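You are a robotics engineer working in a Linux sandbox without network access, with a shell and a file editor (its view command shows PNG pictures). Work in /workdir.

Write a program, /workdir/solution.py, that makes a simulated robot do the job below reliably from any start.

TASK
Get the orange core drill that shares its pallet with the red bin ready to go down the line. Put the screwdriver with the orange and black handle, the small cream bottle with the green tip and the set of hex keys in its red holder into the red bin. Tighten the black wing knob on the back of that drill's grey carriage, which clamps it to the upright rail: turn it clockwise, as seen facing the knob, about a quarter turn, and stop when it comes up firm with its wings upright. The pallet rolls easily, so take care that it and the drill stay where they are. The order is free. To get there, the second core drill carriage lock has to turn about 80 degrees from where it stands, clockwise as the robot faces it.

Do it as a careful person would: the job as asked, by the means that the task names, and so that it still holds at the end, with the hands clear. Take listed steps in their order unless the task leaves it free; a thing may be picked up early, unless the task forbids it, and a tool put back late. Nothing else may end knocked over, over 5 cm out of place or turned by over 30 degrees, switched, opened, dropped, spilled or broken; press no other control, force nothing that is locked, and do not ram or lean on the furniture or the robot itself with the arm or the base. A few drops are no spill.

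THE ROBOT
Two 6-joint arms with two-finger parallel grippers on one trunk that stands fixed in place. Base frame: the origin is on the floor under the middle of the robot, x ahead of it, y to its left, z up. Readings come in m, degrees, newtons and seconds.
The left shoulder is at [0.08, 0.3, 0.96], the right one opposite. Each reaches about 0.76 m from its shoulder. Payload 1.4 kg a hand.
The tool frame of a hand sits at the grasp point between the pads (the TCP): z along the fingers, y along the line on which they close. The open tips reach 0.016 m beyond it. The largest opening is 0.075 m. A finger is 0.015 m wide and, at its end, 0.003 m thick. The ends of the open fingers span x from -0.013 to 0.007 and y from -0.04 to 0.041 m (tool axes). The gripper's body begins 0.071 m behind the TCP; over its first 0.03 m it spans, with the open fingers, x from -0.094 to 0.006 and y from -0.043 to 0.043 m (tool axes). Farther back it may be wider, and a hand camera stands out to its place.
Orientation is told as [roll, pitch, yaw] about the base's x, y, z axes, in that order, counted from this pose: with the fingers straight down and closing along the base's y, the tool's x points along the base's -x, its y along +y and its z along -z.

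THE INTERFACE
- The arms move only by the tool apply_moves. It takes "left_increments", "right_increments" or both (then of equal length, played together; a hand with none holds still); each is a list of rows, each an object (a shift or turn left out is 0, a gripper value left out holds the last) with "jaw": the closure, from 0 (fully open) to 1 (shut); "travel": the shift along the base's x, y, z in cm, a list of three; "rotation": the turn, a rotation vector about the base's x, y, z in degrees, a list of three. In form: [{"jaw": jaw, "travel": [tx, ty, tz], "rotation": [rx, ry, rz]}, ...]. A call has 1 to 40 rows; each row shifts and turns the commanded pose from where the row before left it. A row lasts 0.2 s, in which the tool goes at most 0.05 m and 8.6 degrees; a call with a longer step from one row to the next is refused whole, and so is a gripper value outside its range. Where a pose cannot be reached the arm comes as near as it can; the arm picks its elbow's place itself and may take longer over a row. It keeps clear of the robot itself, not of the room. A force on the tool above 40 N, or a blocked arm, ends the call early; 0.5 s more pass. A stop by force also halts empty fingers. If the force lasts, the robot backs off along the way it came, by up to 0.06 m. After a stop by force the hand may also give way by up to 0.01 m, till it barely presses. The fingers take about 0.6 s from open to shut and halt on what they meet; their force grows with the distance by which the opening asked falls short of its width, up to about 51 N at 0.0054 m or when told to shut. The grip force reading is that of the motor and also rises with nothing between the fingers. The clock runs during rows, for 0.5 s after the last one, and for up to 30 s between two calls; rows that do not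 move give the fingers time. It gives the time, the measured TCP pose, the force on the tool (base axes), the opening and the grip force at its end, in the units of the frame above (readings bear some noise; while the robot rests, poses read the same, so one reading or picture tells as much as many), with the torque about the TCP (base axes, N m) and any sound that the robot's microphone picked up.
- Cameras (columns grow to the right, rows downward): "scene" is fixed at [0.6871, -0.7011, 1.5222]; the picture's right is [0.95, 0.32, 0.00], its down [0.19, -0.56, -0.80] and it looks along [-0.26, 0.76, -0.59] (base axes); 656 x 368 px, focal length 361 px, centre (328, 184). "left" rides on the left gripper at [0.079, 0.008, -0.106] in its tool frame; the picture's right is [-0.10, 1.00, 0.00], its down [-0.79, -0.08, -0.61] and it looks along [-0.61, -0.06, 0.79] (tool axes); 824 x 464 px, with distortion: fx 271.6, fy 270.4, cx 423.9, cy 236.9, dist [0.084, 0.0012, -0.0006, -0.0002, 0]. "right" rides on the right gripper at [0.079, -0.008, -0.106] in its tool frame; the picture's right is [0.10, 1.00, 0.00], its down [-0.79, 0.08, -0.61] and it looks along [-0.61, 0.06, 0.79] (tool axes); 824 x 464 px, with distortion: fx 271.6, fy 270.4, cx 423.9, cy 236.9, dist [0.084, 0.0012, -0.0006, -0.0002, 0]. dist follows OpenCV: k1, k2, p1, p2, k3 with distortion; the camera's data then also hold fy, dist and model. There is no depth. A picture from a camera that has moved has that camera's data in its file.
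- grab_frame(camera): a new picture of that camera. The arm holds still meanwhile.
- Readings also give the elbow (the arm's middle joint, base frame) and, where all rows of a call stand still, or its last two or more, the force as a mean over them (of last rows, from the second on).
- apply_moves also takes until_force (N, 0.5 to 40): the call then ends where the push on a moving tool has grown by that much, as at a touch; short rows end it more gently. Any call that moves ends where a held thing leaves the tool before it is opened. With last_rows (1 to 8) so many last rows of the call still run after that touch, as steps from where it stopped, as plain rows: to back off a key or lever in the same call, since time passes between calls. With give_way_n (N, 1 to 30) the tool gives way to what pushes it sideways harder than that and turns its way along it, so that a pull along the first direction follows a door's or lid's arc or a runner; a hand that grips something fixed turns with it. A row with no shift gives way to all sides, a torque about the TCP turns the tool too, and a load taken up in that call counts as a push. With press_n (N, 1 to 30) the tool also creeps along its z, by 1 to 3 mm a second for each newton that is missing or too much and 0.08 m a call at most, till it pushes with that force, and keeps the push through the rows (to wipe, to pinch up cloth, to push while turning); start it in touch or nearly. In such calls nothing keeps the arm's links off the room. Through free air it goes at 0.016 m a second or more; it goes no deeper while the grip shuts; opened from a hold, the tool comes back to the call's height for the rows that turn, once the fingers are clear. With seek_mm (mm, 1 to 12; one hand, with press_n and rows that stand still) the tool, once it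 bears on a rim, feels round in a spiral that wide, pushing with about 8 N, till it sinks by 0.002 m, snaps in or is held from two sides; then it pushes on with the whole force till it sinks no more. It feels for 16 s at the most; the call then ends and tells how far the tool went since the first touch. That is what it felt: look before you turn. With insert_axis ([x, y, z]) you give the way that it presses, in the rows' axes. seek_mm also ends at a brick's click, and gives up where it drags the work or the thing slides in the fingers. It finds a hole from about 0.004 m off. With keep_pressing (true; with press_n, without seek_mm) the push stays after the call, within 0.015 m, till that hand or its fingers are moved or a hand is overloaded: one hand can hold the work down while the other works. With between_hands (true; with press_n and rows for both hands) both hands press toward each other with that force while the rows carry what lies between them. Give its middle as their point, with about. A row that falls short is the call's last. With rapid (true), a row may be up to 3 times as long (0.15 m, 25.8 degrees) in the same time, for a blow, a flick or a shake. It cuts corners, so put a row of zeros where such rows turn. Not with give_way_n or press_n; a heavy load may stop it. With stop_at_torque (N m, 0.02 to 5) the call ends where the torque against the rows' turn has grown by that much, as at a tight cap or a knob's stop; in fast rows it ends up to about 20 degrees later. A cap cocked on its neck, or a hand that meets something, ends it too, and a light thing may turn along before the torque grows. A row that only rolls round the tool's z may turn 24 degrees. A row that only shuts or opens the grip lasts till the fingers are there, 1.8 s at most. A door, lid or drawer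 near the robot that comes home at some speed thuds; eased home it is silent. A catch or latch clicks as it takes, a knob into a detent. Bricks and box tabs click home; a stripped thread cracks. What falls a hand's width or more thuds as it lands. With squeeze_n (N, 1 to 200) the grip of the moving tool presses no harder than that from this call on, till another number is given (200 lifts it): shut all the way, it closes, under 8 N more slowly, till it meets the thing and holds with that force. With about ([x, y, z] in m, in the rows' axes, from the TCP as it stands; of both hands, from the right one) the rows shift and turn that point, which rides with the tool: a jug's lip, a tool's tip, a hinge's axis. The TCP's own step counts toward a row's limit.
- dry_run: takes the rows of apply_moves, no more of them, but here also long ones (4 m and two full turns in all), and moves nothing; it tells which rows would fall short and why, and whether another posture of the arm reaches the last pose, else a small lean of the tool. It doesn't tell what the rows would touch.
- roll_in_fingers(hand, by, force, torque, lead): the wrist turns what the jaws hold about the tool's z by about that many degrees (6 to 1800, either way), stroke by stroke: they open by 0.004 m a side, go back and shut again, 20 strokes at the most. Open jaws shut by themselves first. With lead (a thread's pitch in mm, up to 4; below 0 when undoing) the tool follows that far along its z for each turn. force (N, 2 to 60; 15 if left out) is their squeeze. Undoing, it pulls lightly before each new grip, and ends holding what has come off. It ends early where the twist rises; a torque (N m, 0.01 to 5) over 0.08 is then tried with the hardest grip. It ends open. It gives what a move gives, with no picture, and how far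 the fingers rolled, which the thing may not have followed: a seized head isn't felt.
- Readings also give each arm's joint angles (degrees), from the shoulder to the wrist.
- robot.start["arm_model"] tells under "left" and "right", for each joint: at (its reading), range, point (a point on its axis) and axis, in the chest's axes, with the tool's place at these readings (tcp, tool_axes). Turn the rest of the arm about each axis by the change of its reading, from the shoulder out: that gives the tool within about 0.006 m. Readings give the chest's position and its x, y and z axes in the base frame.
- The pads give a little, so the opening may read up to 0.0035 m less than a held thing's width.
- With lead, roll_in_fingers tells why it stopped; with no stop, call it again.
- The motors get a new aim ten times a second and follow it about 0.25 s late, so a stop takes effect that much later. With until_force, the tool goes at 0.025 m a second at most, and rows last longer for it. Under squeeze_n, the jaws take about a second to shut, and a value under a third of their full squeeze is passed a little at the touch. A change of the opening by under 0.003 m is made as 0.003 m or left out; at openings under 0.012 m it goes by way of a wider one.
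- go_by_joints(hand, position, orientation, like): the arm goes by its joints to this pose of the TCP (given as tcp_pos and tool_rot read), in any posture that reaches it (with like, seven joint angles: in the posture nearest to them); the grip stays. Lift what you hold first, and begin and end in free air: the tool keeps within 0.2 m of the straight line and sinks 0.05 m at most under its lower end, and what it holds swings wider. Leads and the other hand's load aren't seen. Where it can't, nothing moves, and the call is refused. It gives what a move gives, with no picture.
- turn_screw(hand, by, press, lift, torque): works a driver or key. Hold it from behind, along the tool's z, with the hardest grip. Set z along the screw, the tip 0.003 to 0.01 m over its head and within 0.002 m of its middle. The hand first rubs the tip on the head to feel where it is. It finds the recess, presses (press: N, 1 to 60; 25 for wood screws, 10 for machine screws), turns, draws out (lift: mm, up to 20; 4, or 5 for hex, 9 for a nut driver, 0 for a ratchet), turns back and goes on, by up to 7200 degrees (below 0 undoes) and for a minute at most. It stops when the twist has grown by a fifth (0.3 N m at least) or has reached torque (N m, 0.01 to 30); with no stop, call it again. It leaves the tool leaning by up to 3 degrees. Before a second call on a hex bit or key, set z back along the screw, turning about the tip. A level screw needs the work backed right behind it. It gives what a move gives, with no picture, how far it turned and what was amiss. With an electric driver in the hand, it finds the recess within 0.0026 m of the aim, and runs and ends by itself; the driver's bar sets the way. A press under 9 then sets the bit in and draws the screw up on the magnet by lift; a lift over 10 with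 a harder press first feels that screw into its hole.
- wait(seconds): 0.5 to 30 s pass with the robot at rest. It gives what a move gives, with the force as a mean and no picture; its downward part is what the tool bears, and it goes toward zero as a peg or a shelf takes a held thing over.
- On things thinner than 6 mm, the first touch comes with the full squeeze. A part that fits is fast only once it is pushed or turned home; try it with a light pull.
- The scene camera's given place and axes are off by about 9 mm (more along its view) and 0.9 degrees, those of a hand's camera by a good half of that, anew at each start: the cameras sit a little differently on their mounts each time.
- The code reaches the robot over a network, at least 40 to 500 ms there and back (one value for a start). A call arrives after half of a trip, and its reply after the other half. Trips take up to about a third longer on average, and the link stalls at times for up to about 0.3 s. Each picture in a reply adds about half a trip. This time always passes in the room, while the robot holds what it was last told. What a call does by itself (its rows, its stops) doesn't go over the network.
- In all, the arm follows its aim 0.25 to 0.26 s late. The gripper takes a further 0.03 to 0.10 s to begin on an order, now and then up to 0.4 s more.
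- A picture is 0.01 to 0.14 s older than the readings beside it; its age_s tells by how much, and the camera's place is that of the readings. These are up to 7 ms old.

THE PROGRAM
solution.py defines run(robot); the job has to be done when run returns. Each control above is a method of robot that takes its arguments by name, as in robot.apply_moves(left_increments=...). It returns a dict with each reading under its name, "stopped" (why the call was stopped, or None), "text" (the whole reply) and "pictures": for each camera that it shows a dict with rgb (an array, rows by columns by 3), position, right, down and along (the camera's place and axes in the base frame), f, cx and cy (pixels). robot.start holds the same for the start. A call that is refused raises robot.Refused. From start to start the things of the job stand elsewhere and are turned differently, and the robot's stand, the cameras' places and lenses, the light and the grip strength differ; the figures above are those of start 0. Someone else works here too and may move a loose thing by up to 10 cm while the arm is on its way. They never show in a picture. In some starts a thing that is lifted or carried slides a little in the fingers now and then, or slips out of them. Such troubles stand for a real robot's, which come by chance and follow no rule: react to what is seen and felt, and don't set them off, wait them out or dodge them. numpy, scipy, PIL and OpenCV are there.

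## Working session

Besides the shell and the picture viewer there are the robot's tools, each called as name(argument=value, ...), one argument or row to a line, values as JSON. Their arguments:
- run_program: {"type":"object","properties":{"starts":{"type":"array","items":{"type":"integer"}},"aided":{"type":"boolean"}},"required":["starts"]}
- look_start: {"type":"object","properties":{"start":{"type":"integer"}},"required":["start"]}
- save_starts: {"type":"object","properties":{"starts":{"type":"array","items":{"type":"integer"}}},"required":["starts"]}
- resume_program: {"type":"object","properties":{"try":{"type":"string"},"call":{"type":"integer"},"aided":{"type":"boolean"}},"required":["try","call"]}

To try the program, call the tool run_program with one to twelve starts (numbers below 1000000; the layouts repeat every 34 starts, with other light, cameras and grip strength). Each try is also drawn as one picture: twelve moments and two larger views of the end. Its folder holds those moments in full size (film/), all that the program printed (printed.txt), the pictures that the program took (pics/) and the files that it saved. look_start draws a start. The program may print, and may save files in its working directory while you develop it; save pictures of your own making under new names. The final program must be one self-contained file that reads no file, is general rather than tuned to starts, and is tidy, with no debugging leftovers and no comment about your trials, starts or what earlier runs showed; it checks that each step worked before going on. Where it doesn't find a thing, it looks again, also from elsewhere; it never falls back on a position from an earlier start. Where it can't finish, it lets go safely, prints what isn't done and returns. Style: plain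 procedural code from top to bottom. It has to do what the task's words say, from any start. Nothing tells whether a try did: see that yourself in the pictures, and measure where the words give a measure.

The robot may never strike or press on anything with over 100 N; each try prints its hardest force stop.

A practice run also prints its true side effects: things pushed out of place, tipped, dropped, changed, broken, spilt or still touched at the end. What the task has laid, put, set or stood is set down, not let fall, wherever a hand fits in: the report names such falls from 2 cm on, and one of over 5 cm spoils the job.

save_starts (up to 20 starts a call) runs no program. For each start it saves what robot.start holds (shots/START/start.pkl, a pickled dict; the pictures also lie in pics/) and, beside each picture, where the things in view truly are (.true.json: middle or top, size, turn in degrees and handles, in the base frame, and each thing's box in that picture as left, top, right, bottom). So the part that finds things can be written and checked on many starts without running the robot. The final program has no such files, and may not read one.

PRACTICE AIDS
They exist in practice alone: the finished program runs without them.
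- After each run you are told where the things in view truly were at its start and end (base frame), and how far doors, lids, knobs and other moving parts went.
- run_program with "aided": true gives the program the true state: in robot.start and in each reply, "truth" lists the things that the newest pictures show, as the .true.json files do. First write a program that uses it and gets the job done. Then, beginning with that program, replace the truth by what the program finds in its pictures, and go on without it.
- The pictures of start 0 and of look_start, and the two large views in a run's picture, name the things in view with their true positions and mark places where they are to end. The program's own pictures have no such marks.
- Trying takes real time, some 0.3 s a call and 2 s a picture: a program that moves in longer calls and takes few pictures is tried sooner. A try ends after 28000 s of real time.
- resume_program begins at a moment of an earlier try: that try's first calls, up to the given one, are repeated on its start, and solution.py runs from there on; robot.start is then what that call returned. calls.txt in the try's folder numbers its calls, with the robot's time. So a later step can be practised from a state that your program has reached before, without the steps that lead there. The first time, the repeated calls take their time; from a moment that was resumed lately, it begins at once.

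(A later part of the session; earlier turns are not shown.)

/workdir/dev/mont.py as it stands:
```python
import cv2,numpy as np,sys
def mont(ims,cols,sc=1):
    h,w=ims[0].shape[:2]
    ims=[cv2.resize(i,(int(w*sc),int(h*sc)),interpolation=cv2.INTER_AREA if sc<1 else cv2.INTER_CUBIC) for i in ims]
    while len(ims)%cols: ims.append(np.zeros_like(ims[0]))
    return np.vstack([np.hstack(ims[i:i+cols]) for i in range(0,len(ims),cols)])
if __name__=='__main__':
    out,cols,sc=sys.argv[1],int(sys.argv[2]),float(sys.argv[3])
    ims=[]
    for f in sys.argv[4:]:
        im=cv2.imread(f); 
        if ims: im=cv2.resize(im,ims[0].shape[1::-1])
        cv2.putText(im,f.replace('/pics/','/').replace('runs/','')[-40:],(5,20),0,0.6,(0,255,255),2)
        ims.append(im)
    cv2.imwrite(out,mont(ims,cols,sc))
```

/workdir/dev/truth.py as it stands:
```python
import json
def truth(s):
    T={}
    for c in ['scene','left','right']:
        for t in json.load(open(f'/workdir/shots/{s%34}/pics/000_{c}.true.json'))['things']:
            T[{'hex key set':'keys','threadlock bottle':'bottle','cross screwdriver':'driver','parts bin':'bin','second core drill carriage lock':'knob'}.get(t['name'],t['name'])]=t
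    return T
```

```bash
cd /workdir; cat src/40*.py
```

```text
# ---------------------------------------------------------------- choosing grips and spots

# A grip and a spot are each made from six choices between -1 and 1, and rated by a cost: about 1
# for each margin that is just ample, and UNUSABLE or more where one is too small.
UNUSABLE = 100
RELAY_COST = 2.5
HOVER = 0.09
RELEASE_GAP = 0.006
TRUNK = (frame([0.02, 0, 0.87]), (0.12, 0.42, 0.04), False)
WHERE_THINGS_MAY_BE = (frame([0.65, 0, MAT_Z]), (0.3, 0.5, 0.125), False)
WHERE_DRILLS_MAY_BE = (frame([0.86, 0, 1.1]), (0.3, 1.0, 0.5), False)
# The part of the pallet that things may be put on, about the drill's origin.
FREE_MIDDLE, FREE_HALF = np.array([-0.04, -0.01]), np.array([0.22, 0.3])


def other_hand(hand):
    return "left" if hand == "right" else "right"


def tool_now(job, hand):
    return tool_pose(hand, job.flaws[hand], job.joints[hand])


def obstacles(job, hand, without=(), into_bin=False):
    """The solids that a hand has to keep clear of; the other arm counts as parked."""
    other = other_hand(hand)
    elbow, _, tool = arm_frames(other, job.flaws[other], mirrored(other, PARKED))
    boxes = [TRUNK, (tool @ frame([-0.01, 0, -0.125]), (0.125, 0.055, 0.145), False),
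             (elbow @ frame([-0.04, 0, 0.12], STANDING), (0.19, 0.06, 0.06), True)]
    for name in job.pose.keys() - job.lost - {job.held, *without}:
        if name != "bin":
            boxes += solids(name, job.pose[name])
        else:
            boxes += solids(name, job.pose[name])[1:] if into_bin else [(job.pose[name], BIN_SIZE / 2, False)]
    return boxes + [WHERE_DRILLS_MAY_BE] * ("drill" in job.lost)


def tightness(margin, ample, least):
    """The cost of having only this margin."""
    too_small = UNUSABLE + 20 * (least - margin) / ample
    return np.where(margin > least, (ample / np.maximum(margin, least))**2, too_small)


def joint_cost(joints):
    margin = np.minimum(joints - LOWEST, HIGHEST - joints) * [1, 1, 0.35, 1, 1, 1]
    return tightness(margin.min(-1), 7 * DEG, 2.5 * DEG)


def arm_clearance(job, hand, joints, opening, boxes):
    """How near the arm comes to the solids or the mat; the fingers may come close to the mat."""
    points = arm_points(hand, job.flaws[hand], joints, opening)
    over_mat = points[..., 2] - MAT_Z + np.where(ARM_RADII > 0, -0.004, 0.012)
    return (np.minimum(distance(points, boxes), over_mat) - ARM_RADII).min(-1)


def raised(tool, height):
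    """The tool lifted, at first in the plane of its pads so that they slide off what is between them."""
    across = tool[..., :3, 1]
    return frame(Z * height - across * across[..., 2:] * np.minimum(height, 0.03)) @ tool


def visit_cost(job, hand, tools, openings, boxes, cost, tries):
    """The given costs plus that of coming down to each tool pose; only the most hopeful are tried."""
    low = joints_for(hand, job.flaws[hand], tools)
    high = joints_for(hand, job.flaws[hand], raised(tools, HOVER))
    cost = cost + np.maximum(joint_cost(low), joint_cost(high))
    tried = np.argsort(cost + rng.uniform(0, 4, len(cost)))[:tries]
    room = np.minimum(arm_clearance(job, hand, low[tried], openings[tried], boxes),
                      arm_clearance(job, hand, high[tried], openings[tried], boxes) - 0.006)
    short = norm((tool_pose(hand, job.flaws[hand], low[tried]) - tools[tried])[:, :3, 3], axis=1)
    total = np.full(len(cost), np.inf)
    total[tried] = cost[tried] + tightness(room, 0.008, 0.002) + short / 0.0003
    return total


def any_choices(count):
    return rng.uniform(-1, 1, (count, 6))


def subset(options, index):
    return SimpleNamespace(**{key: values[index] for key, values in vars(options).items()})


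def fittest(options, count):
    """The cheapest options, with a little chance mixed in for variety."""
    return subset(options, np.argsort(options.cost + rng.uniform(0, 2, len(options.cost)))[:count])


def polish(rate, choices, costs, generations=14):
    """The cheapest row of choices that breeding from the best of these comes to, and its cost."""
    for _ in range(generations):
        best = np.argsort(costs)[:20]
        parents = choices[rng.choice(best, (3, 120))]
        noise = rng.normal(size=parents[0].shape) * (rng.random(parents[0].shape) < 0.4)
        children = np.clip(parents[0] + (parents[1] - parents[2]) * rng.uniform(-1, 0.7, (120, 1)).clip(0)
                           + noise * 0.3 * 0.05**rng.random((120, 1)), -1, 1)
        choices, costs = np.r_[choices[best], children], np.r_[costs[best], rate(children)]
    return choices[[costs.argmin()]], costs.min()


def seated(name, in_hand):
    """Where a thing lies in the tool's frame once the shutting fingers have squared and centred it."""
    axis = in_hand[..., :3, 0]
    along = -(in_hand[..., :3, 3] * axis).sum(-1, keepdims=True)
    pinched = (in_hand[..., :3, 3] + along * axis) * [1, 0, 1]
    square = unit(axis * [1, 0, 1])
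    axes = swing(axis, square) @ in_hand[..., :3, :3]
    if name == "hex keys":
        roll = np.arctan2(axes[..., 1, 2], axes[..., 1, 1])
        axes = axes @ about(X, (roll + np.pi / 4) % (np.pi / 2) - np.pi / 4)
    return frame(pinched - along * square, axes)


def make_grips(name, pose, choices):
    """Ways to grip a thing that lies so: its pose in the tool's frame, its width and the opening."""
    along, tilt, side, skew, lean, gap = choices.T
    axis, standing = pose[:3, 0], pose[2, 0] > 0.7
    along, tilt = np.interp(along, (-1, 1), THINGS[name].span), (10 + 62 * tilt) * DEG
    skew, lean = DEG * np.array([45 * skew**3, 30 * lean**3]) * (not standing)
    heading = heading_of(pose)
    axes = (about(Z, np.pi * side if standing else heading + np.pi * (side > 0) + skew)
            @ about(X, lean) @ about(Y, np.pi - tilt))
    low, high = extent(name, (swing(axis, Z) if standing else about(Z, -heading)) @ pose[:3, :3])
    width = np.full(len(choices), high[1] - low[1])
    opening = np.minimum(width + 0.026 + 0.013 * gap, FULL_OPENING)
    tools = frame(pose[:3, 3] + np.outer(along, axis) + 0.003 * axes[..., 0], axes)
    rise = np.maximum(underside(name, pose) + 0.003 - placed(tools, finger_points(opening))[..., 2].min(-1), 0)
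    tools, own = raised(tools, rise[:, None]), solids(name, pose)
    room = np.minimum(distance(placed(tools, finger_points(opening)), own).min(-1),
                      (distance(placed(tools, PALM[:, :3]), own) - PALM[:, 3]).min(-1))
    awry = (skew / (14 * DEG))**2 + (lean / THINGS[name].lean)**2
    cost = tightness(room, 0.007, 0.003) + awry + (rise / 0.009)**4 + (tilt / (80 * DEG))**2 + choices[:, 0]**2
    return SimpleNamespace(choices=choices, grip=inv(tools) @ pose, width=width, opening=opening, awry=awry,
                           cost=cost)


def make_picks(job, hand, name, choices, without=()):
    """Grips on a thing where it lies, with the cost of taking it so included."""
    pose = job.pose[name]
    grips, boxes = make_grips(name, pose, choices), obstacles(job, hand, [name, *without], over_bin(job, pose))
    grips.cost = visit_cost(job, hand, pose @ inv(grips.grip), grips.opening, boxes, grips.cost, 1000)
    return grips


def make_spots(job, name, goal, choices):
    """Poses in which to let a thing go, in the bin or on the pallet, at rest or very near it."""
    yaw, pitch, roll, drop = choices[:, 2:].T
    lying = goal.rest[2, 0] < 0.7
    tipped = about(Y, 20 * DEG * pitch**3 * lying) @ about(X, 25 * DEG * roll**3 * lying)
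    axes = about(Z, 1.1 * np.pi * yaw) @ tipped @ goal.rest
    low, high = extent(name, axes)
    height = 0.0015 - low[:, 2] + 0.035 * np.maximum(drop, 0)**2 * (lying and goal.into_bin)
    slack = (BIN_ROOM if goal.into_bin else FREE_HALF) - (high - low)[:, :2] / 2
    off = choices[:, :2] * np.maximum(slack - 0.004, 0)
    floor = (job.pose["bin"] @ frame((BIN_WALL - BIN_SIZE[2] / 2) * Z) if goal.into_bin
             else job.pose["drill"] @ frame([*FREE_MIDDLE, 0]))
    poses = floor @ frame(np.c_[off - (high + low)[:, :2] / 2, height], axes)
    fall = height + extent(name, goal.rest)[0][2]
    cost = (fall / 0.009)**2 + 8 * (fall > 0.017) + (name == "bottle" and lying) * 6
    if goal.into_bin:
        cost += tightness((slack - np.abs(off)).min(-1), 0.009, 0.002)
        for other in (job.pose.keys() & TO_PUT_AWAY) - {name}:
            # A lying thing may come to rest on another.
            sunk = frame(-0.009 * Z * lying) @ job.pose[other]
            cost += tightness(gap_between(name, poses, other, sunk), 0.005, 0.001) if over_bin(job, sunk) else 0
    else:
        room = distance(placed(poses, OUTLINE[name]), obstacles(job, "left", [name])).min(-1)
        cost += tightness(room, 0.02, 0.01) + (fall / 0.006)**2 + goal.outlook(poses)
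    return SimpleNamespace(choices=choices, pose=poses, cost=cost)


def gap_between(name, poses, other, its_pose):
    """How near a thing at each pose comes to another."""
    return np.minimum(distance(placed(poses, OUTLINE[name]), solids(other, its_pose)).min(-1),
                      distance(placed(inv(poses) @ its_pose, OUTLINE[other]), solids(name, frame())).min(-1))


def move_cost(job, hand, name, goal, grips, spots, tries=1500):
    """The cost of each grip and spot, and of setting the thing down so."""
    cost = grips.cost + spots.cost + 3 * goal.into_bin * grips.awry
    return visit_cost(job, hand, spots.pose @ inv(seated(name, grips.grip)), grips.width + 2 * RELEASE_GAP,
                      obstacles(job, hand, [name], goal.into_bin), cost, tries)


def pairs_of(grips, spots, count=12000):
    return rng.integers(len(grips.cost), size=count), rng.integers(len(spots.cost), size=count)


def best_move(job, name, picks, goal):
    """The cheapest hand, grip and spot that get a thing to a goal."""
    plans, spots = [], fittest(make_spots(job, name, goal, any_choices(4000)), 800)
    for hand, grips in picks.items():
        i, j = pairs_of(grips, spots)
        choices, cost = polish(
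            lambda rows: move_cost(job, hand, name, goal, make_picks(job, hand, name, rows[:, :6]),
                                   make_spots(job, name, goal, rows[:, 6:])),
            np.c_[grips.choices[i], spots.choices[j]],
            move_cost(job, hand, name, goal, subset(grips, i), subset(spots, j)))
        grip = subset(make_grips(name, job.pose[name], choices[:, :6]), 0)
        spot = make_spots(job, name, goal, choices[:, 6:]).pose[0]
        plans.append(SimpleNamespace(
            name=name, hand=hand, goal=goal, grip=grip.grip, width=grip.width, opening=grip.opening, cost=cost,
            choices=choices[0, 6:], spot=spot, release=spot @ inv(seated(name, grip.grip)), blocked=[]))
    return cheapest(plans)


def cheapest(plans):
    return min(plans, key=lambda plan: plan.cost, default=SimpleNamespace(cost=np.inf))


def possible_picks(job, name, without=()):
    """For each hand that can take a thing, its best grips."""
    picks = {}
    for hand in HANDS:
        grips = make_picks(job, hand, name, any_choices(4000), without)
        if grips.cost.min() > 12:
            choices, _ = polish(lambda rows: make_picks(job, hand, name, rows, without).cost,
                                grips.choices, grips.cost, 30)
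            noise = 0.1 * any_choices(600) * np.linspace(0, 1, 600)[:, None]
            grips = make_picks(job, hand, name, np.clip(choices + noise, -1, 1), without)
        if grips.cost.min() < UNUSABLE:
            picks[hand] = fittest(grips, min(400, (grips.cost < UNUSABLE).sum()))
    return picks


def resting(name, pose):
    """The ways to set a thing down that now lies so: its axes, with its length along x or upright."""
    axes = about(Z, -heading_of(pose)) @ pose[:3, :3]
    flat = max(ON_ANY_SIDE, key=lambda rest: (rest * axes).sum())
    if name != "hex keys":
        flat = swing(axes[:, 0], X) @ axes
    return [STANDING] * (name == "bottle") + [flat] * int(axes[2, 0] < 0.7)


def bin_goal(rest):
    return SimpleNamespace(into_bin=True, rest=rest)


def pallet_goal(rest, outlook=lambda poses: 0):
    """A place on the pallet; the outlook is the cost of going on from each pose."""
    return SimpleNamespace(into_bin=False, rest=rest, outlook=outlook)


def relay_goal(job, name, rest):
    """A place on the pallet from which the thing is easy to get into the bin, or else nearer to it."""
    inside = fittest(make_spots(job, name, bin_goal(rest), any_choices(4000)), 800)
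    spots = fittest(make_spots(job, name, pallet_goal(rest), any_choices(1500) * [1, 1, 1, 0, 0, 0]), 500)
    onward = np.full(len(spots.cost), np.inf)
    for hand in HANDS:
        grips = fittest(make_grips(name, frame(axes=rest), any_choices(1500)), 800)
        i, j = pairs_of(grips, inside)
        grips = subset(grips, i)
        grips.cost = move_cost(job, hand, name, bin_goal(rest), grips, subset(inside, j))
        grips = fittest(grips, 40)
        i, j = pairs_of(grips, spots)
        np.minimum.at(onward, j, visit_cost(job, hand, spots.pose[j] @ inv(grips.grip)[i], grips.opening[i],
                                            obstacles(job, hand, [name]), grips.cost[i], 3000))

    def outlook(poses):
        off = sum((((poses[:, None] - spots.pose)[..., :2, column] / scale)**2).sum(-1)
                  for column, scale in ((0, 0.2), (3, 0.025)))
        to_bin = norm((poses - job.pose["bin"])[:, :2, 3], axis=1)
        return np.minimum((0.7 * onward + off).min(1), 30 + 50 * to_bin)
    return pallet_goal(rest, outlook)


def aside_goal(job, name, away_from):
    """A place on the pallet well away from another thing, and toward the bin."""
    def outlook(poses):
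        away = distance(poses[:, :3, 3], solids(away_from, job.pose[away_from]))
        near_bin = distance(poses[:, :3, 3], solids("bin", job.pose["bin"]))
        return tightness(away, 0.12, 0.06) + tightness(near_bin, 0.05, 0.02) + 5 * near_bin
    return pallet_goal(resting(name, job.pose[name])[0], outlook)


def plan_toward_bin(job, name, picks):
    """The best way to put a thing into the bin, or else to a spot from which that can be done."""
    rests = resting(name, job.pose[name])
    direct = cheapest([best_move(job, name, picks, bin_goal(rest)) for rest in rests])
    reluctance = RELAY_COST * (1 + 2 * job.relays[name])
    if direct.cost < 7 + reluctance or not picks:
        return direct
    relay = best_move(job, name, picks, relay_goal(job, name, rests[0]))
    return relay if relay.cost + reluctance < direct.cost else direct


def least_cost(picks):
    return min([grips.cost.min() for grips in picks.values()], default=UNUSABLE)


def plan_to_make_room(job, name, pick_cost, others):
    """A way to put aside another thing that makes this one hard to take, or None."""
    for other in others:
        if job.relays[other] < 3 and least_cost(possible_picks(job, name, [other])) < pick_cost - 5:
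            aside = best_move(job, other, possible_picks(job, other), aside_goal(job, other, name))
            if aside.cost < min(pick_cost + 3, 25):
                return aside
    return None


def plan_next(job, to_do):
    """The next thing to move, and how. The long screwdriver goes in first and the tall bottle last."""
    for name in to_do:
        picks = possible_picks(job, name)
        others = [other for other in to_do if other != name and least_cost(picks) > 8]
        plan = plan_to_make_room(job, name, least_cost(picks), others) or plan_toward_bin(job, name, picks)
        if plan.cost < UNUSABLE:
            return plan
    raise Setback("no way to move the next thing was found")


def refit_spot(job, plan, goal):
    """Fits the plan's spot anew to how the thing now lies in the fingers; whether there is a usable one."""
    boxes = obstacles(job, plan.hand, [plan.name], goal.into_bin)

    def rate(rows):
        spots = make_spots(job, plan.name, goal, rows)
        change = difference(spots.pose, plan.spot)
        cost = spots.cost + np.minimum(((change / np.repeat([0.03, 0.4], 3))**2).sum(1), 5)
        for spot in plan.blocked:
            cost += 8 * (norm((spots.pose - spot)[:, :2, 3], axis=1) < 0.025)
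        openings = np.full(len(rows), plan.width + 2 * RELEASE_GAP)
        return visit_cost(job, plan.hand, spots.pose @ inv(job.grip), openings, boxes, cost, 600)
    choices = np.r_[[plan.choices], any_choices(2500)]
    choices, plan.cost = polish(rate, choices, rate(choices))
    if plan.cost < UNUSABLE:
        plan.goal, plan.choices, plan.spot = goal, choices[0], make_spots(job, plan.name, goal, choices).pose[0]
        plan.release = plan.spot @ inv(job.grip)
    return plan.cost < UNUSABLE
```

```bash
cd /workdir; cat src/50*.py src/60*.py
```

```text
# ---------------------------------------------------------------- moving and looking

# How far each joint stays behind its aim by friction, and the torque that turns it by a radian.
FRICTION = np.array([0.28, 0.85, 0.4, 0.25, 0.35, 0.33]) * DEG
JOINT_STIFFNESS = np.array([80, 80, 80, 10, 10, 10])


class Setback(Exception):
    """A step didn't work; the job goes on from a fresh look."""


def read_tool(reply, hand):
    axes = Rotation.from_euler("xyz", reply[hand + "_tool_rot"], degrees=True).as_matrix()
    return frame(reply[hand + "_tcp_pos"], axes * [-1, 1, -1])


def note_readings(job, reply):
    for hand in HANDS:
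        job.joints[hand] = joints_for(hand, NO_FLAWS, read_tool(reply, hand))
        job.opening[hand] = reply[hand + "_grip_width"]
    job.readings = reply
    if job.held:
        job.pose[job.held] = tool_now(job, job.holder) @ job.grip


def is_off_aim(job, hand):
    """Whether an arm is farther from its aim than friction and sag explain."""
    return apart(*tool_pose(hand, NO_FLAWS, np.array([job.joints[hand], job.aim[hand] + job.sag[hand]]))) > 0.03


def send(job, hand, rows, **options):
    """Runs rows on one arm; why they were stopped, or None."""
    try:
        reply = job.robot.apply_moves(**{hand + "_increments": rows}, **options)
    except job.robot.Refused as refusal:
        raise Setback(f"a move was refused: {refusal}") from refusal
    note_readings(job, reply)
    if reply["stopped"]:
        job.aim[hand], job.sag[hand] = job.joints[hand], np.zeros(6)
    if reply["stopped"] or "out of reach" in reply["text"] or is_off_aim(job, hand):
        job.unsure.add(hand)
    return reply["stopped"]


def reset_aim(job, hand):
    """Makes an arm's present pose its aim, from which rows count; a stop leaves that aim unknown."""
    job.unsure.discard(hand)
    with suppress(job.robot.Refused):
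        reply = job.robot.go_by_joints(
            hand=hand, position=list(job.readings[hand + "_tcp_pos"]),
            orientation=list(job.readings[hand + "_tool_rot"]), like=list(job.readings[hand + "_joint angles"]))
        job.aim[hand], job.sag[hand] = joints_for(hand, NO_FLAWS, read_tool(job.readings, hand)), np.zeros(6)
        note_readings(job, reply)


def rows_along(hand, aims, pace):
    """Even rows along a line of joint aims, and the aim at the end of each."""
    dense = np.vstack([np.linspace(a, b, 12, endpoint=False) for a, b in zip(aims, aims[1:])] + [aims[-1]])
    tools = tool_pose(hand, NO_FLAWS, dense)
    steps = difference(tools[1:], tools[:-1])
    lengths = np.maximum(norm(steps[:, :3], axis=1) / 0.042, norm(steps[:, 3:], axis=1) / (7.5 * DEG))
    along = np.r_[0, np.cumsum(lengths + 1e-9)]
    marks = np.linspace(0, along[-1], int(along[-1] / pace) + 2)
    ends = np.transpose([np.interp(marks, along, joint) for joint in dense.T])
    tools = tool_pose(hand, NO_FLAWS, ends)
    return [{"travel": (100 * step[:3]).tolist(), "rotation": (step[3:] / DEG).tolist()}
            for step in difference(tools[1:], tools[:-1])], ends[1:]


def sag(job, hand, joints):
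    """How far the weight of what a hand carries turns each joint."""
    if hand != job.holder:
        return np.zeros(6)
    heights = body_of(job.held, tool_pose(hand, NO_FLAWS, joints + 0.001 * np.eye(7, 6, -1)) @ job.grip)[:, 2]
    return THINGS[job.held].weight * (heights[0] - heights[1:]) / 0.001 / JOINT_STIFFNESS


def drive(job, hand, path, pace=1.0, friction=FRICTION, **options):
    """Leads an arm through joint waypoints, making up for friction and sag; why it was stopped, or None."""
    aims, last = [job.aim[hand]], job.joints[hand]
    lead = job.aim[hand] + job.sag[hand] - last
    for joints in path:
        lead = np.where(np.abs(joints - last) > 0.08 * DEG, friction * np.sign(joints - last), lead)
        job.sag[hand] = sag(job, hand, joints)
        aims += [last + lead - sag(job, hand, last), joints + lead - job.sag[hand]]
        last = joints
    rows, ends = rows_along(hand, aims, pace)
    for first in range(0, len(rows), 39):
        job.aim[hand] = ends[first:first + 39][-1]
        stopped = send(job, hand, rows[first:first + 39] + [{}], **options)
        if stopped:
            return stopped
    return None


def has_slipped(job):
    return bool(job.held) and job.opening[job.holder] < 0.015


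def move(job, hand, path, pace=1.0, friction=FRICTION):
    """Drives an arm, and gives the step up if it is stopped or loses what it holds."""
    stopped = drive(job, hand, path, pace, friction)
    if has_slipped(job):
        raise Setback(f"the {job.held} slipped out")
    if stopped:
        raise Setback(f"the {hand} arm was stopped")


def line_to(job, hand, tool):
    """Joint waypoints that take the tool straight to a pose, as far as the joints allow."""
    start = tool_now(job, hand)
    step = difference(tool, start)
    shares = np.linspace(0, 1, int(norm(step[:3]) / 0.02 + norm(step[3:]) / 0.15) + 2)[1:]
    path = joints_for(hand, job.flaws[hand], nudged(start, np.outer(shares, step)), 17 * DEG)
    return np.clip(path, LOWEST - 2 * DEG, HIGHEST + DEG)


def glide(job, hand, tool, pace=0.4, corrections=0):
    """Moves the tool straight to a pose, and then makes up for what it falls short."""
    job.way_out.setdefault(hand, tool_now(job, hand)[:3, 3])
    path = line_to(job, hand, tool)
    move(job, hand, path, pace)
    for _ in range(corrections):
        if apart(tool_pose(hand, job.flaws[hand], path[-1]), tool_now(job, hand)) < 0.0022:
            break
        lead = (job.aim[hand] + job.sag[hand] - job.joints[hand]) * np.sign(path[-1] - job.joints[hand])
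        move(job, hand, path[-1:], pace, np.clip(lead, 0.8 * FRICTION, 1.8 * FRICTION))


def way_clearance(job, hand, joints, boxes):
    """How near the arm and what it holds come to the solids."""
    room = arm_clearance(job, hand, joints, job.opening[hand], boxes)
    if hand == job.holder:
        load = placed(tool_pose(hand, job.flaws[hand], joints) @ job.grip, OUTLINE[job.held])
        room = np.minimum(room, np.minimum(distance(load, boxes), load[..., 2] - MAT_Z).min(-1))
    return room


def travel(job, hand, goal):
    """Takes an arm to these joints by the shortest of some ways that keep well clear of everything."""
    job.way_out.pop(hand, None)
    if hand in job.unsure:
        reset_aim(job, hand)
    start, boxes = job.joints[hand], obstacles(job, hand) + [WHERE_THINGS_MAY_BE] * bool(job.lost - {"knob"})
    if np.abs(goal - start).max() < 1.5 * DEG:
        return
    ends = way_clearance(job, hand, np.array([start, goal]), boxes)
    bends = np.array([start + (goal - start) * share for share in (1 / 3, 2 / 3)])
    best, spread = None, np.array([15, 15, 15, 15, 12, 20]) * DEG
    for count in (1, 120, 120, 120, 120):
        detours = rng.normal(size=(count, 2, 6)) * 0.7 + rng.normal(size=(count, 1, 6)) * 0.7
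        detours *= spread * rng.random((count, 1, 1)) * (np.arange(count) > 0)[:, None, None]
        vias = np.clip(bends + detours, LOWEST + 3 * DEG, HIGHEST - 3 * DEG)
        corners = np.concatenate([np.tile(start, (count, 1, 1)), vias, np.tile(goal, (count, 1, 1))], 1)
        joints = np.linspace(corners[:, :-1], corners[:, 1:], 10, axis=2)
        lengths = norm(np.diff(corners, axis=1) * [1, 1, 1, 0.6, 0.5, 0.3], axis=2)
        room = way_clearance(job, hand, joints, boxes)
        costs = (lengths * (1 + np.mean((np.maximum(0.04 - room, 0) / 0.01)**2, 2))).sum(1)
        costs += 1e3 * np.maximum(min(0.015, ends.min() - 0.001) - room.min((1, 2)), 0)
        best = costs.argmin()
        bends = vias[best]
        if room[best].min() > 0.04:
            break
    if room[best].min() < min(0.004, ends.min() - 0.004):
        raise Setback(f"the {hand} arm has no clear way")
    move(job, hand, [*bends, goal], 0.8 if job.held else 1.0)
    if is_off_aim(job, hand):
        raise Setback(f"the {hand} arm fell short")


def park(job, hand):
    travel(job, hand, mirrored(hand, PARKED))


def set_opening(job, hand, opening, squeeze=200):
    if opening == 0 or abs(opening - job.opening[hand]) > 0.003:
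        send(job, hand, [{"jaw": float(np.clip(1 - opening / FULL_OPENING, 0, 1))}], squeeze_n=squeeze)


def snap(job, hand):
    view = add_view(job, hand, job.robot.grab_frame(camera=hand)["pictures"][hand])
    job.joints[hand] = view.joints
    return view


def look(job, hand):
    """Takes a picture, and brings the calibration and all loose things up to date with it."""
    view = snap(job, hand)
    link_view(job, len(job.views) - 1, 8, 6)
    calibrate(job, 2)
    if job.held:
        job.pose[job.held] = tool_now(job, job.holder) @ job.grip
        follow(job, job.held, view)
        job.grip = inv(tool_now(job, job.holder)) @ job.pose[job.held]
    contents = {name: inv(job.pose["bin"]) @ job.pose[name] for name in TO_PUT_AWAY if in_bin(job, name)}
    for name in ("bin", *TO_PUT_AWAY[::-1]):
        if name in contents:
            job.pose[name] = job.pose["bin"] @ contents[name]
        if name not in job.lost and name != job.held:
            follow(job, name, view)
    return view
# ---------------------------------------------------------------- getting to know the pallet

# Joint angles for views down on the pallet and ahead to the drill, all short of it and above the things.
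LOOKING_DOWN = ((-15, 18, 88, 77, -9, 69), (-34, 29, 61, 63, -31, 39), (-38, 35, 54, 66, -1, 82),
                (-27, 30, 81, 74, 1, -51), (-21, 19, 70, 63, 9, -84))
LOOKING_AHEAD = ((-10, 13, 120, -17, 38, -79), (-3, 9, 145, -40, 25, -75))


def begin(robot):
    """All that is known about the job, as it stands at the start."""
    job = SimpleNamespace(
        robot=robot, joints={}, opening={}, unsure=set(), way_out={},
        mount={}, fit={}, flaws={}, calibrated=False,
        views=[], mat_colour=dict.fromkeys(HANDS, np.full(3, 0.2)),
        pose={}, lost=set(THINGS), doubts=Counter(), relays=Counter(),
        held=None, holder=None, grip=None, plan=None)
    note_readings(job, robot.start)
    job.aim, job.sag = dict(job.joints), dict.fromkeys(HANDS, np.zeros(6))
    for hand in HANDS:
        picture = robot.start["pictures"][hand]
        job.mount[hand] = inv(read_tool(robot.start, hand)) @ read_camera(picture)
        job.fit[hand], job.flaws[hand] = NO_FLAWS, NO_FLAWS
        add_view(job, hand, picture)
    return job


def go_to_lookout(job, hand, degrees):
    """Takes an arm to these joint angles, with its fingers shut so that they hide little."""
    park(job, other_hand(hand))
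    travel(job, hand, mirrored(hand, degrees))
    if hand != job.holder and job.opening[hand] > 0.003:
        set_opening(job, hand, 0, 20)


def survey(job):
    """Looks over the pallet with both hands, calibrates the arms, and finds the things."""
    drive(job, "right", [mirrored("right", PARKED)])
    for hand in HANDS:
        for degrees in LOOKING_DOWN + LOOKING_AHEAD:
            try:
                go_to_lookout(job, hand, degrees)
                snap(job, hand)
            except Setback as setback:
                recover(job, setback)
    for reach in (20, 5):
        for index in range(len(job.views)):
            link_view(job, index, reach, 8)
        calibrate(job, 5)
    job.calibrated = True
    seek_lost(job, job.views)


def seek_lost(job, views):
    """Seeks the bin, then the drill near it, and then all else near the drill."""
    for name in ("bin", "drill", "knob", *reversed(TO_PUT_AWAY)):
        usable = [view for view in views if name != "knob" or faces_knob(job, view)]
        if name in job.lost and search(job, name, usable) and name == "knob":
            job.pose["drill"][:2, 3] = job.pose["knob"][:2, 3]
        if name in job.lost & {"bin", "drill"}:
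            return


def faces_knob(job, view):
    return unit(job.pose["drill"][:3, 3] + KNOB_HEIGHT * Z - view.camera[:3, 3])[0] > 0.7


def look_around(job, wanted):
    """If any of the wanted things is lost, seeks it in new views from all sides, taken with the empty hands."""
    if job.lost & wanted:
        views = []
        for hand in sorted(HANDS.keys() - {job.holder}):
            for degrees in LOOKING_DOWN + LOOKING_AHEAD * bool(job.lost & wanted & {"drill", "knob"}):
                go_to_lookout(job, hand, degrees + rng.uniform(-3, 3, 6))
                views.append(look(job, hand))
        seek_lost(job, views)


def recover(job, setback):
    """Takes each hand back to where it last stood in free air."""
    print(f"Trying again: {setback}.")
    if has_slipped(job):
        job.lost.add(job.held)
        job.held = job.holder = None
    for hand, position in job.way_out.items():
        drive(job, hand, line_to(job, hand, frame(position, tool_now(job, hand)[:3, :3])), 0.4)
    job.way_out.clear()


# ---------------------------------------------------------------- the knob

KNOB_OPENING = 0.036
FIRM = 0.35
# The wings' angles at which the torque is felt.
TWIST_STAGES = np.r_[25, 50, 75:112:4] * DEG


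def wing_angle(job):
    """How far the knob's wings are turned clockwise from level."""
    return np.arctan2(job.pose["knob"][2, 1], job.pose["knob"][1, 1])


def knob_tool(job, back=0.0, onward=0.0):
    """The tool's pose for pinching the knob's wings, drawn back along its stem or turned on with it."""
    axes = about(X, onward) @ hand_axes(0, np.pi / 2, -np.pi / 2)
    return job.pose["knob"] @ frame(-(0.006 + back) * X, axes) @ frame(0.004 * X)


def look_at_knob(job, hand):
    """Brings the knob's place and angle up to date from close by."""
    if not follow(job, "knob", look(job, hand)):
        job.lost.add("knob")
        raise Setback("the knob wasn't seen where it should be")
    job.pose["drill"][:2, 3] = job.pose["knob"][:2, 3]


def reach_for_knob(job):
    """Brings the open fingers of the hand that can best turn the knob around its wings."""
    way = knob_tool(job, 0, np.linspace(-wing_angle(job), 105 * DEG - wing_angle(job), 6))
    hand = min(HANDS, key=lambda hand: joint_cost(joints_for(hand, job.flaws[hand], way)).max())
    park(job, other_hand(hand))
    set_opening(job, hand, KNOB_OPENING)
    travel(job, hand, joints_for(hand, job.flaws[hand], knob_tool(job, 0.08)))
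    for back in (0.035, 0.0):
        look_at_knob(job, hand)
        glide(job, hand, knob_tool(job, back), 0.35, 2)
    return hand


def twist_knob(job, hand):
    """Pinches the wings, turns them clockwise and lets go; whether they came up firm near upright."""
    set_opening(job, hand, 0, 35)
    start, turned, firm = wing_angle(job), 0.0, False
    for stage in TWIST_STAGES[TWIST_STAGES > min(start, np.pi / 2)]:
        if firm or not 0.003 < job.opening[hand] < 0.016:
            break
        arc = knob_tool(job, 0, np.linspace(turned, stage - start, 5)[1:])
        stopped = drive(job, hand, joints_for(hand, job.flaws[hand], arc), 0.4, stop_at_torque=2 * FIRM)
        turned, firm = stage - start, bool(stopped) or -job.readings[hand + "_torque"][0] > FIRM
    set_opening(job, hand, KNOB_OPENING)
    job.pose["knob"] = job.pose["knob"] @ frame(axes=about(X, min(turned, np.pi / 2 - start)))
    glide(job, hand, tool_now(job, hand) @ frame(-0.06 * Z))
    return firm and start + turned > 85 * DEG


def tighten_knob(job):
    """Whether the knob was turned until it came up firm with its wings upright."""
    firm = False
    for _ in range(7):
        try:
            look_around(job, {"knob"})
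            if "knob" in job.lost:
                continue
            if firm and wing_angle(job) > 82 * DEG:
                return True
            hand = reach_for_knob(job)
            firm = twist_knob(job, hand)
            look_at_knob(job, hand)
        except Setback as setback:
            recover(job, setback)
    return False


# ---------------------------------------------------------------- putting things away

def look_for_changes(job, hand):
    """Looks again, and gives the step up if something has been moved or is gone."""
    known = {"bin", *still_out(job)} - job.lost
    look(job, hand)
    if known & job.lost:
        raise Setback(f"the place of the {min(known & job.lost)} has changed")


def pick_up(job, plan):
    """Comes down on the thing with two more looks at it, grips it, checks the grip and lifts it."""
    name, hand = plan.name, plan.hand
    park(job, other_hand(hand))
    set_opening(job, hand, plan.opening)
    travel(job, hand, joints_for(hand, job.flaws[hand], raised(job.pose[name] @ inv(plan.grip), HOVER)))
    for height in (0.04, 0.0):
        look_for_changes(job, hand)
        tool = job.pose[name] @ inv(plan.grip)
        joints = joints_for(hand, job.flaws[hand], tool)
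        if np.any(joints < LOWEST) or np.any(joints > HIGHEST):
            raise Setback(f"the {name} can't be reached that way")
        glide(job, hand, raised(tool, height), 0.35, 2 * (height == 0))
    set_opening(job, hand, 0, THINGS[name].squeeze)
    if abs(job.opening[hand] - plan.width) > 0.009:
        set_opening(job, hand, plan.opening)
        job.lost.add(name)
        raise Setback(f"the fingers missed the {name}")
    job.held, job.holder, job.grip = name, hand, seated(name, inv(tool_now(job, hand)) @ job.pose[name])
    glide(job, hand, frame(HOVER * Z) @ tool_now(job, hand), 0.5)


def over_spot(plan, height):
    return frame(height * Z) @ plan.release


def carry(job, plan):
    """Brings the thing over its spot, which is fitted to what is seen from there."""
    hand = plan.hand
    for _ in range(5):
        travel(job, hand, joints_for(hand, job.flaws[hand], over_spot(plan, HOVER)))
        look(job, hand)
        if "bin" in job.lost:
            raise Setback("the place of the bin has changed")
        if not (refit_spot(job, plan, plan.goal) or refit_spot(job, plan, pallet_goal(plan.goal.rest))):
            break
        if apart(over_spot(plan, HOVER), tool_now(job, hand)) < 0.035:
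            return
    raise Setback(f"no spot for the {plan.name} was found")


def set_down(job, plan):
    """Lowers the thing, lets what is under it take its weight, and lets go."""
    name, hand = plan.name, plan.hand
    glide(job, hand, over_spot(plan, 0.075), 0.35, 2)
    glide(job, hand, over_spot(plan, 0), 0.25, 1)
    if (tool_now(job, hand) - over_spot(plan, 0))[2, 3] > min(0.014 + 0.008 * len(plan.blocked), 0.035):
        plan.blocked.append(plan.spot)
        raise Setback(f"something was in the way of the {name}")
    job.held = job.holder = None
    move(job, hand, [job.joints[hand]])
    floor = MAT_Z + BIN_WALL * plan.goal.into_bin
    job.pose[name] = at_rest(name, tool_now(job, hand) @ job.grip, plan.goal.rest, floor)
    set_opening(job, hand, job.opening[hand] + 2 * RELEASE_GAP + 0.001)
    glide(job, hand, raised(tool_now(job, hand), 0.03))
    glide(job, hand, frame((HOVER - 0.03) * Z) @ tool_now(job, hand), 0.7)
    job.relays[name] += not plan.goal.into_bin
    look(job, hand)


def still_out(job):
    return [name for name in TO_PUT_AWAY if not in_bin(job, name)]


def move_one_thing(job):
    """Makes one pick and place, or finishes the one that was begun."""
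    look_around(job, {"bin"} if job.held else {"bin", "drill", *TO_PUT_AWAY})
    if job.lost & {"bin", "drill"}:
        raise Setback("the bin or the drill wasn't found")
    if not job.held:
        job.plan = plan_next(job, [name for name in still_out(job) if name not in job.lost])
        pick_up(job, job.plan)
    carry(job, job.plan)
    set_down(job, job.plan)


def put_things_away(job):
    """Goes on until all is in the bin, or the same setback keeps coming up."""
    setbacks = Counter()
    for _ in range(50):
        if not still_out(job) or max(setbacks.values(), default=0) == 7:
            return
        try:
            move_one_thing(job)
            setbacks.clear()
        except Setback as setback:
            setbacks[str(setback)] += 1
            recover(job, setback)


def withdraw(job):
    """Sets down whatever is still held, right where it is, and parks the arms."""
    if job.held:
        hand, height = job.holder, underside(job.held, job.pose[job.held]) - MAT_Z
        drive(job, hand, line_to(job, hand, frame(-height * Z) @ tool_now(job, hand)), 0.3, until_force=10)
        job.held = job.holder = None
        set_opening(job, hand, job.opening[hand] + 2 * RELEASE_GAP)
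        drive(job, hand, line_to(job, hand, raised(tool_now(job, hand), HOVER)), 0.4)
    for hand in HANDS:
        park(job, hand)


def run(robot):
    job, knob_is_tight = begin(robot), False
    try:
        survey(job)
        knob_is_tight = tighten_knob(job)
        put_things_away(job)
        withdraw(job)
    except Setback as setback:
        print(f"Stopping here: {setback}.")
    for name in still_out(job):
        print(f"Not done: putting the {name} into the bin.")
    if not knob_is_tight:
        print("Not done: tightening the knob.")
```

```bash
cd /workdir; ls runs/023_start1055 | head -120; cat dev/load.py dev/refind.py; cat dev/build.sh; ls dev
```

```text
calls.txt
film
film.png
job.pkl.gz
log.txt
look016.jpg
look017.jpg
look018.jpg
look019.jpg
look020.jpg
look021.jpg
look022.jpg
look023.jpg
look024.jpg
look025.jpg
look026.jpg
look027.jpg
look028.jpg
look029.jpg
look030.jpg
look031.jpg
look032.jpg
look033.jpg
look034.jpg
look035.jpg
look036.jpg
look037.jpg
look038.jpg
look039.jpg
look040.jpg
look041.jpg
look042.jpg
look043.jpg
look044.jpg
look045.jpg
look046.jpg
look047.jpg
look048.jpg
look049.jpg
look050.jpg
look051.jpg
look052.jpg
look053.jpg
look054.jpg
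look055.jpg
look056.jpg
look057.jpg
look058.jpg
look059.jpg
look060.jpg
look061.jpg
look062.jpg
look063.jpg
look064.jpg
look065.jpg
look066.jpg
look067.jpg
look068.jpg
look069.jpg
look070.jpg
look071.jpg
look072.jpg
look073.jpg
look074.jpg
look075.jpg
look076.jpg
look077.jpg
look078.jpg
look079.jpg
look080.jpg
look081.jpg
look082.jpg
look083.jpg
look084.jpg
look085.jpg
look086.jpg
look087.jpg
look088.jpg
look089.jpg
look090.jpg
pics
printed.txt
raw000.png
raw001.png
raw002.png
raw003.png
raw004.png
raw005.png
raw006.png
raw007.png
raw008.png
raw009.png
raw010.png
raw011.png
raw012.png
raw013.png
raw014.png
raw015.png
raw016.png
raw017.png
raw018.png
raw019.png
raw020.png
raw021.png
raw022.png
raw023.png
raw024.png
raw025.png
raw026.png
raw027.png
raw028.png
raw029.png
raw030.png
raw031.png
raw032.png
raw033.png
raw034.png
raw035.png
raw036.png
raw037.png
import sys,time,glob,pickle,os; sys.path.insert(0,'/workdir/dev')
for f in sorted(glob.glob('/workdir/src/*.py')): exec(compile(open(f).read(),f,'exec'))
from truth import truth
from mont import mont
np.set_printoptions(precision=2,suppress=True,linewidth=170)
def true_poses(s):
    T=truth(s); P={}
    for n,k in (('bin','bin'),('bottle','bottle'),('hex keys','keys'),('screwdriver','driver')):
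        t=T[k]; R=about(Z,(t['yaw']+90*(n=='bin'))*DEG); P[n]=frame(t['centre'],R@STANDING if n=='bottle' else R)
    k=T['knob']['centre']; P['drill']=frame([k[0],k[1],MAT_Z],about(Z,0.02)); return P
def perr(n,p,t):
    a=np.degrees(np.arctan2(p[1,0],p[0,0])-np.arctan2(t[1,0],t[0,0])); m=180 if n=='bin' else 360
    return f"{n[:4]} {(p[:3,3]-t[:3,3])[0]*1000:.0f},{(p[:3,3]-t[:3,3])[1]*1000:.0f},"+(f"{(a+m/2)%m-m/2:.1f}" if n!='bottle' else f'up{p[2,0]:.1f}')
def overlay(job,view,rgb):
    im=cv2.cvtColor(rgb,cv2.COLOR_RGB2BGR); eye=view.camera[:3,3]; ways=np.float32(view.camera[:3,:3])@ray_grid(view.lens,view.shape); D=np.full(ways.shape[1],np.inf); L=np.zeros(len(D),int)
    for k,(n,p) in enumerate(job.pose.items()):
        if n in job.lost: continue
        d,pt=cast([q for q in THINGS[n].parts if q.paint>CLUTTER],p,eye,ways); L=np.where(d<D,pt.astype(int)+20*k,L); D=np.minimum(d,D)
    L=np.where(view.colours==UNSEEN,-1,L).reshape(232,412); e=np.zeros(L.shape,bool); e[:-1]|=L[:-1]!=L[1:]; e[:,:-1]|=L[:,:-1]!=L[:,1:]
    r,c=np.nonzero(e); im[2*r+1,2*c+1]=im[2*r,2*c+1]=im[2*r+1,2*c]=(255,255,0)
    return im
def load_job(run):
    import gzip,json
    job=pickle.load(gzip.open(f'/workdir/runs/{run}/job.pkl.gz')); files=sorted(glob.glob(f'/workdir/runs/{run}/pics/*_left.png')+glob.glob(f'/workdir/runs/{run}/pics/*_right.png'))
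    pics=[dict(json.load(open(f[:-3]+'json')),rgb=cv2.imread(f)[...,::-1].copy()) for f in files]
    return job,pics
def load_run(run):
    """job with views rebuilt from the run's pictures, and their rgbs"""
    job,pics=load_job(run); old=job.views; job.views=[]; job.mat_colour=dict.fromkeys(HANDS,np.full(3,0.2)); job.doubts=Counter(); rgbs=[]; op=dict(job.opening)
    for i,v in enumerate(old):
        p=dict(v.meta,rgb=cv2.imread(f'/workdir/runs/{run}/raw{i:03d}.png')[...,::-1].copy()) if hasattr(v,'meta') else min(pics,key=lambda p:norm(np.array(p['position'])-v.read)); job.opening[v.hand]=v.opening; job.calibrated=v.calibrated
        w=add_view(job,v.hand,p); w.camera=v.camera; w.play=v.play; w.links=v.links; w.opening=v.opening; w.real=norm(np.array(p['position'])-v.read)<2e-4; rgbs.append(p['rgb'])
    job.opening=op; return job,rgbs
def restore(job,sn):
    job.pose=dict(sn['pose']); job.lost=set(sn['lost']); job.held=sn['held']; job.holder=sn['holder']; job.joints=dict(sn['joints']); job.flaws=dict(sn['flaws']); v=job.views[sn['view']]; v.camera=sn['camera']; return v
# re-find each thing from the 10 downward survey views, others known; then again with the thing blanked out (phantoms)
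from load import *
for run in sys.argv[1:]:
    try: job,rgbs=load_run(run); sn=job.snapshots[0]
    except Exception as e: print(run,'skip'); continue
    views=[job.views[i] for i in (2,3,4,5,6,9,10,11,12,13)]; out=[]
    for n in TO_PUT_AWAY:
        restore(job,sn); p0=job.pose[n].copy(); t=sn['truth'].get(n)
        for k in range(2):
            job.lost={n}; ok=search(job,n,views)
            if not ok: out.append(f'{n[:3]} NONE'); continue
            near=[narrowed(glimpse(job,v,n),n,job.pose[n],0.009,300) for v in views]; j=judge(near,n,job.pose[n])
            out.append(f'{n[:3]} {displacement(n,job.pose[n],p0)*1000:.0f}'+(f' a{j.agreement:.2f}/{j.area:.0f}' if k else ''))
        job.pose[n]=p0; keep=[v.colours for v in views]
        for v in views:
            d,_=cast(THINGS[n].parts,p0,v.camera[:3,3],np.float32(v.camera[:3,:3])@v.ways,0.008); v.colours=np.where(np.isfinite(d)&(v.colours!=UNSEEN),DARK,v.colours)
        job.lost={n}
        if search(job,n,views):
            near=[narrowed(glimpse(job,v,n),n,job.pose[n],0.009,300) for v in views]; j=judge(near,n,job.pose[n])
            out.append(f'PHANTOM {(job.pose[n][:2,3]*1000).round()} a{j.agreement:.2f}/{j.area:.0f}')
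        for v,c in zip(views,keep): v.colours=c
    print(run,' | '.join(out),flush=True)
#!/bin/bash
cd /workdir; python - "$@" <<'P'
import glob,sys
s='\n\n\n'.join(open(f).read().strip('\n') for f in sorted(glob.glob('src/*.py')))+'\n'
if sys.argv[1:]: s+=''.join(open(f'dev/{a}.py').read() for a in sys.argv[1:])
open('solution.py','w').write(s); compile(s,'s','exec'); print(len(s.split('\n')),'lines')
P
base.py
bias.py
bstat.py
bstat2.py
bstat3.py
build.sh
cam.py
cases.py
cls.py
cls2.py
design.py
desync.py
drill.py
drill2.py
drill3.py
e1.py
e2.py
e3.py
errfit.py
find.py
ftest.py
ftsum.py
held.py
hook.py
kcache.py
kexp.py
kin.py
kn.py
knob1.py
knob2.py
kshow.py
ktest.py
lay.py
load.py
lost.py
mkcases.py
mkheld.py
mont.py
mosaic.py
near.py
plantest.py
r8.py
refind.py
reg.py
replay.py
resync.py
sagfit.py
sub.py
sum.py
t.py
t2.py
t3.py
t4.py
t5.py
t6.py
t7.py
truth.py
v1.py
v2.py
v3.py
v4.py
v5.py
v6.py
v7.py
v8.py
```

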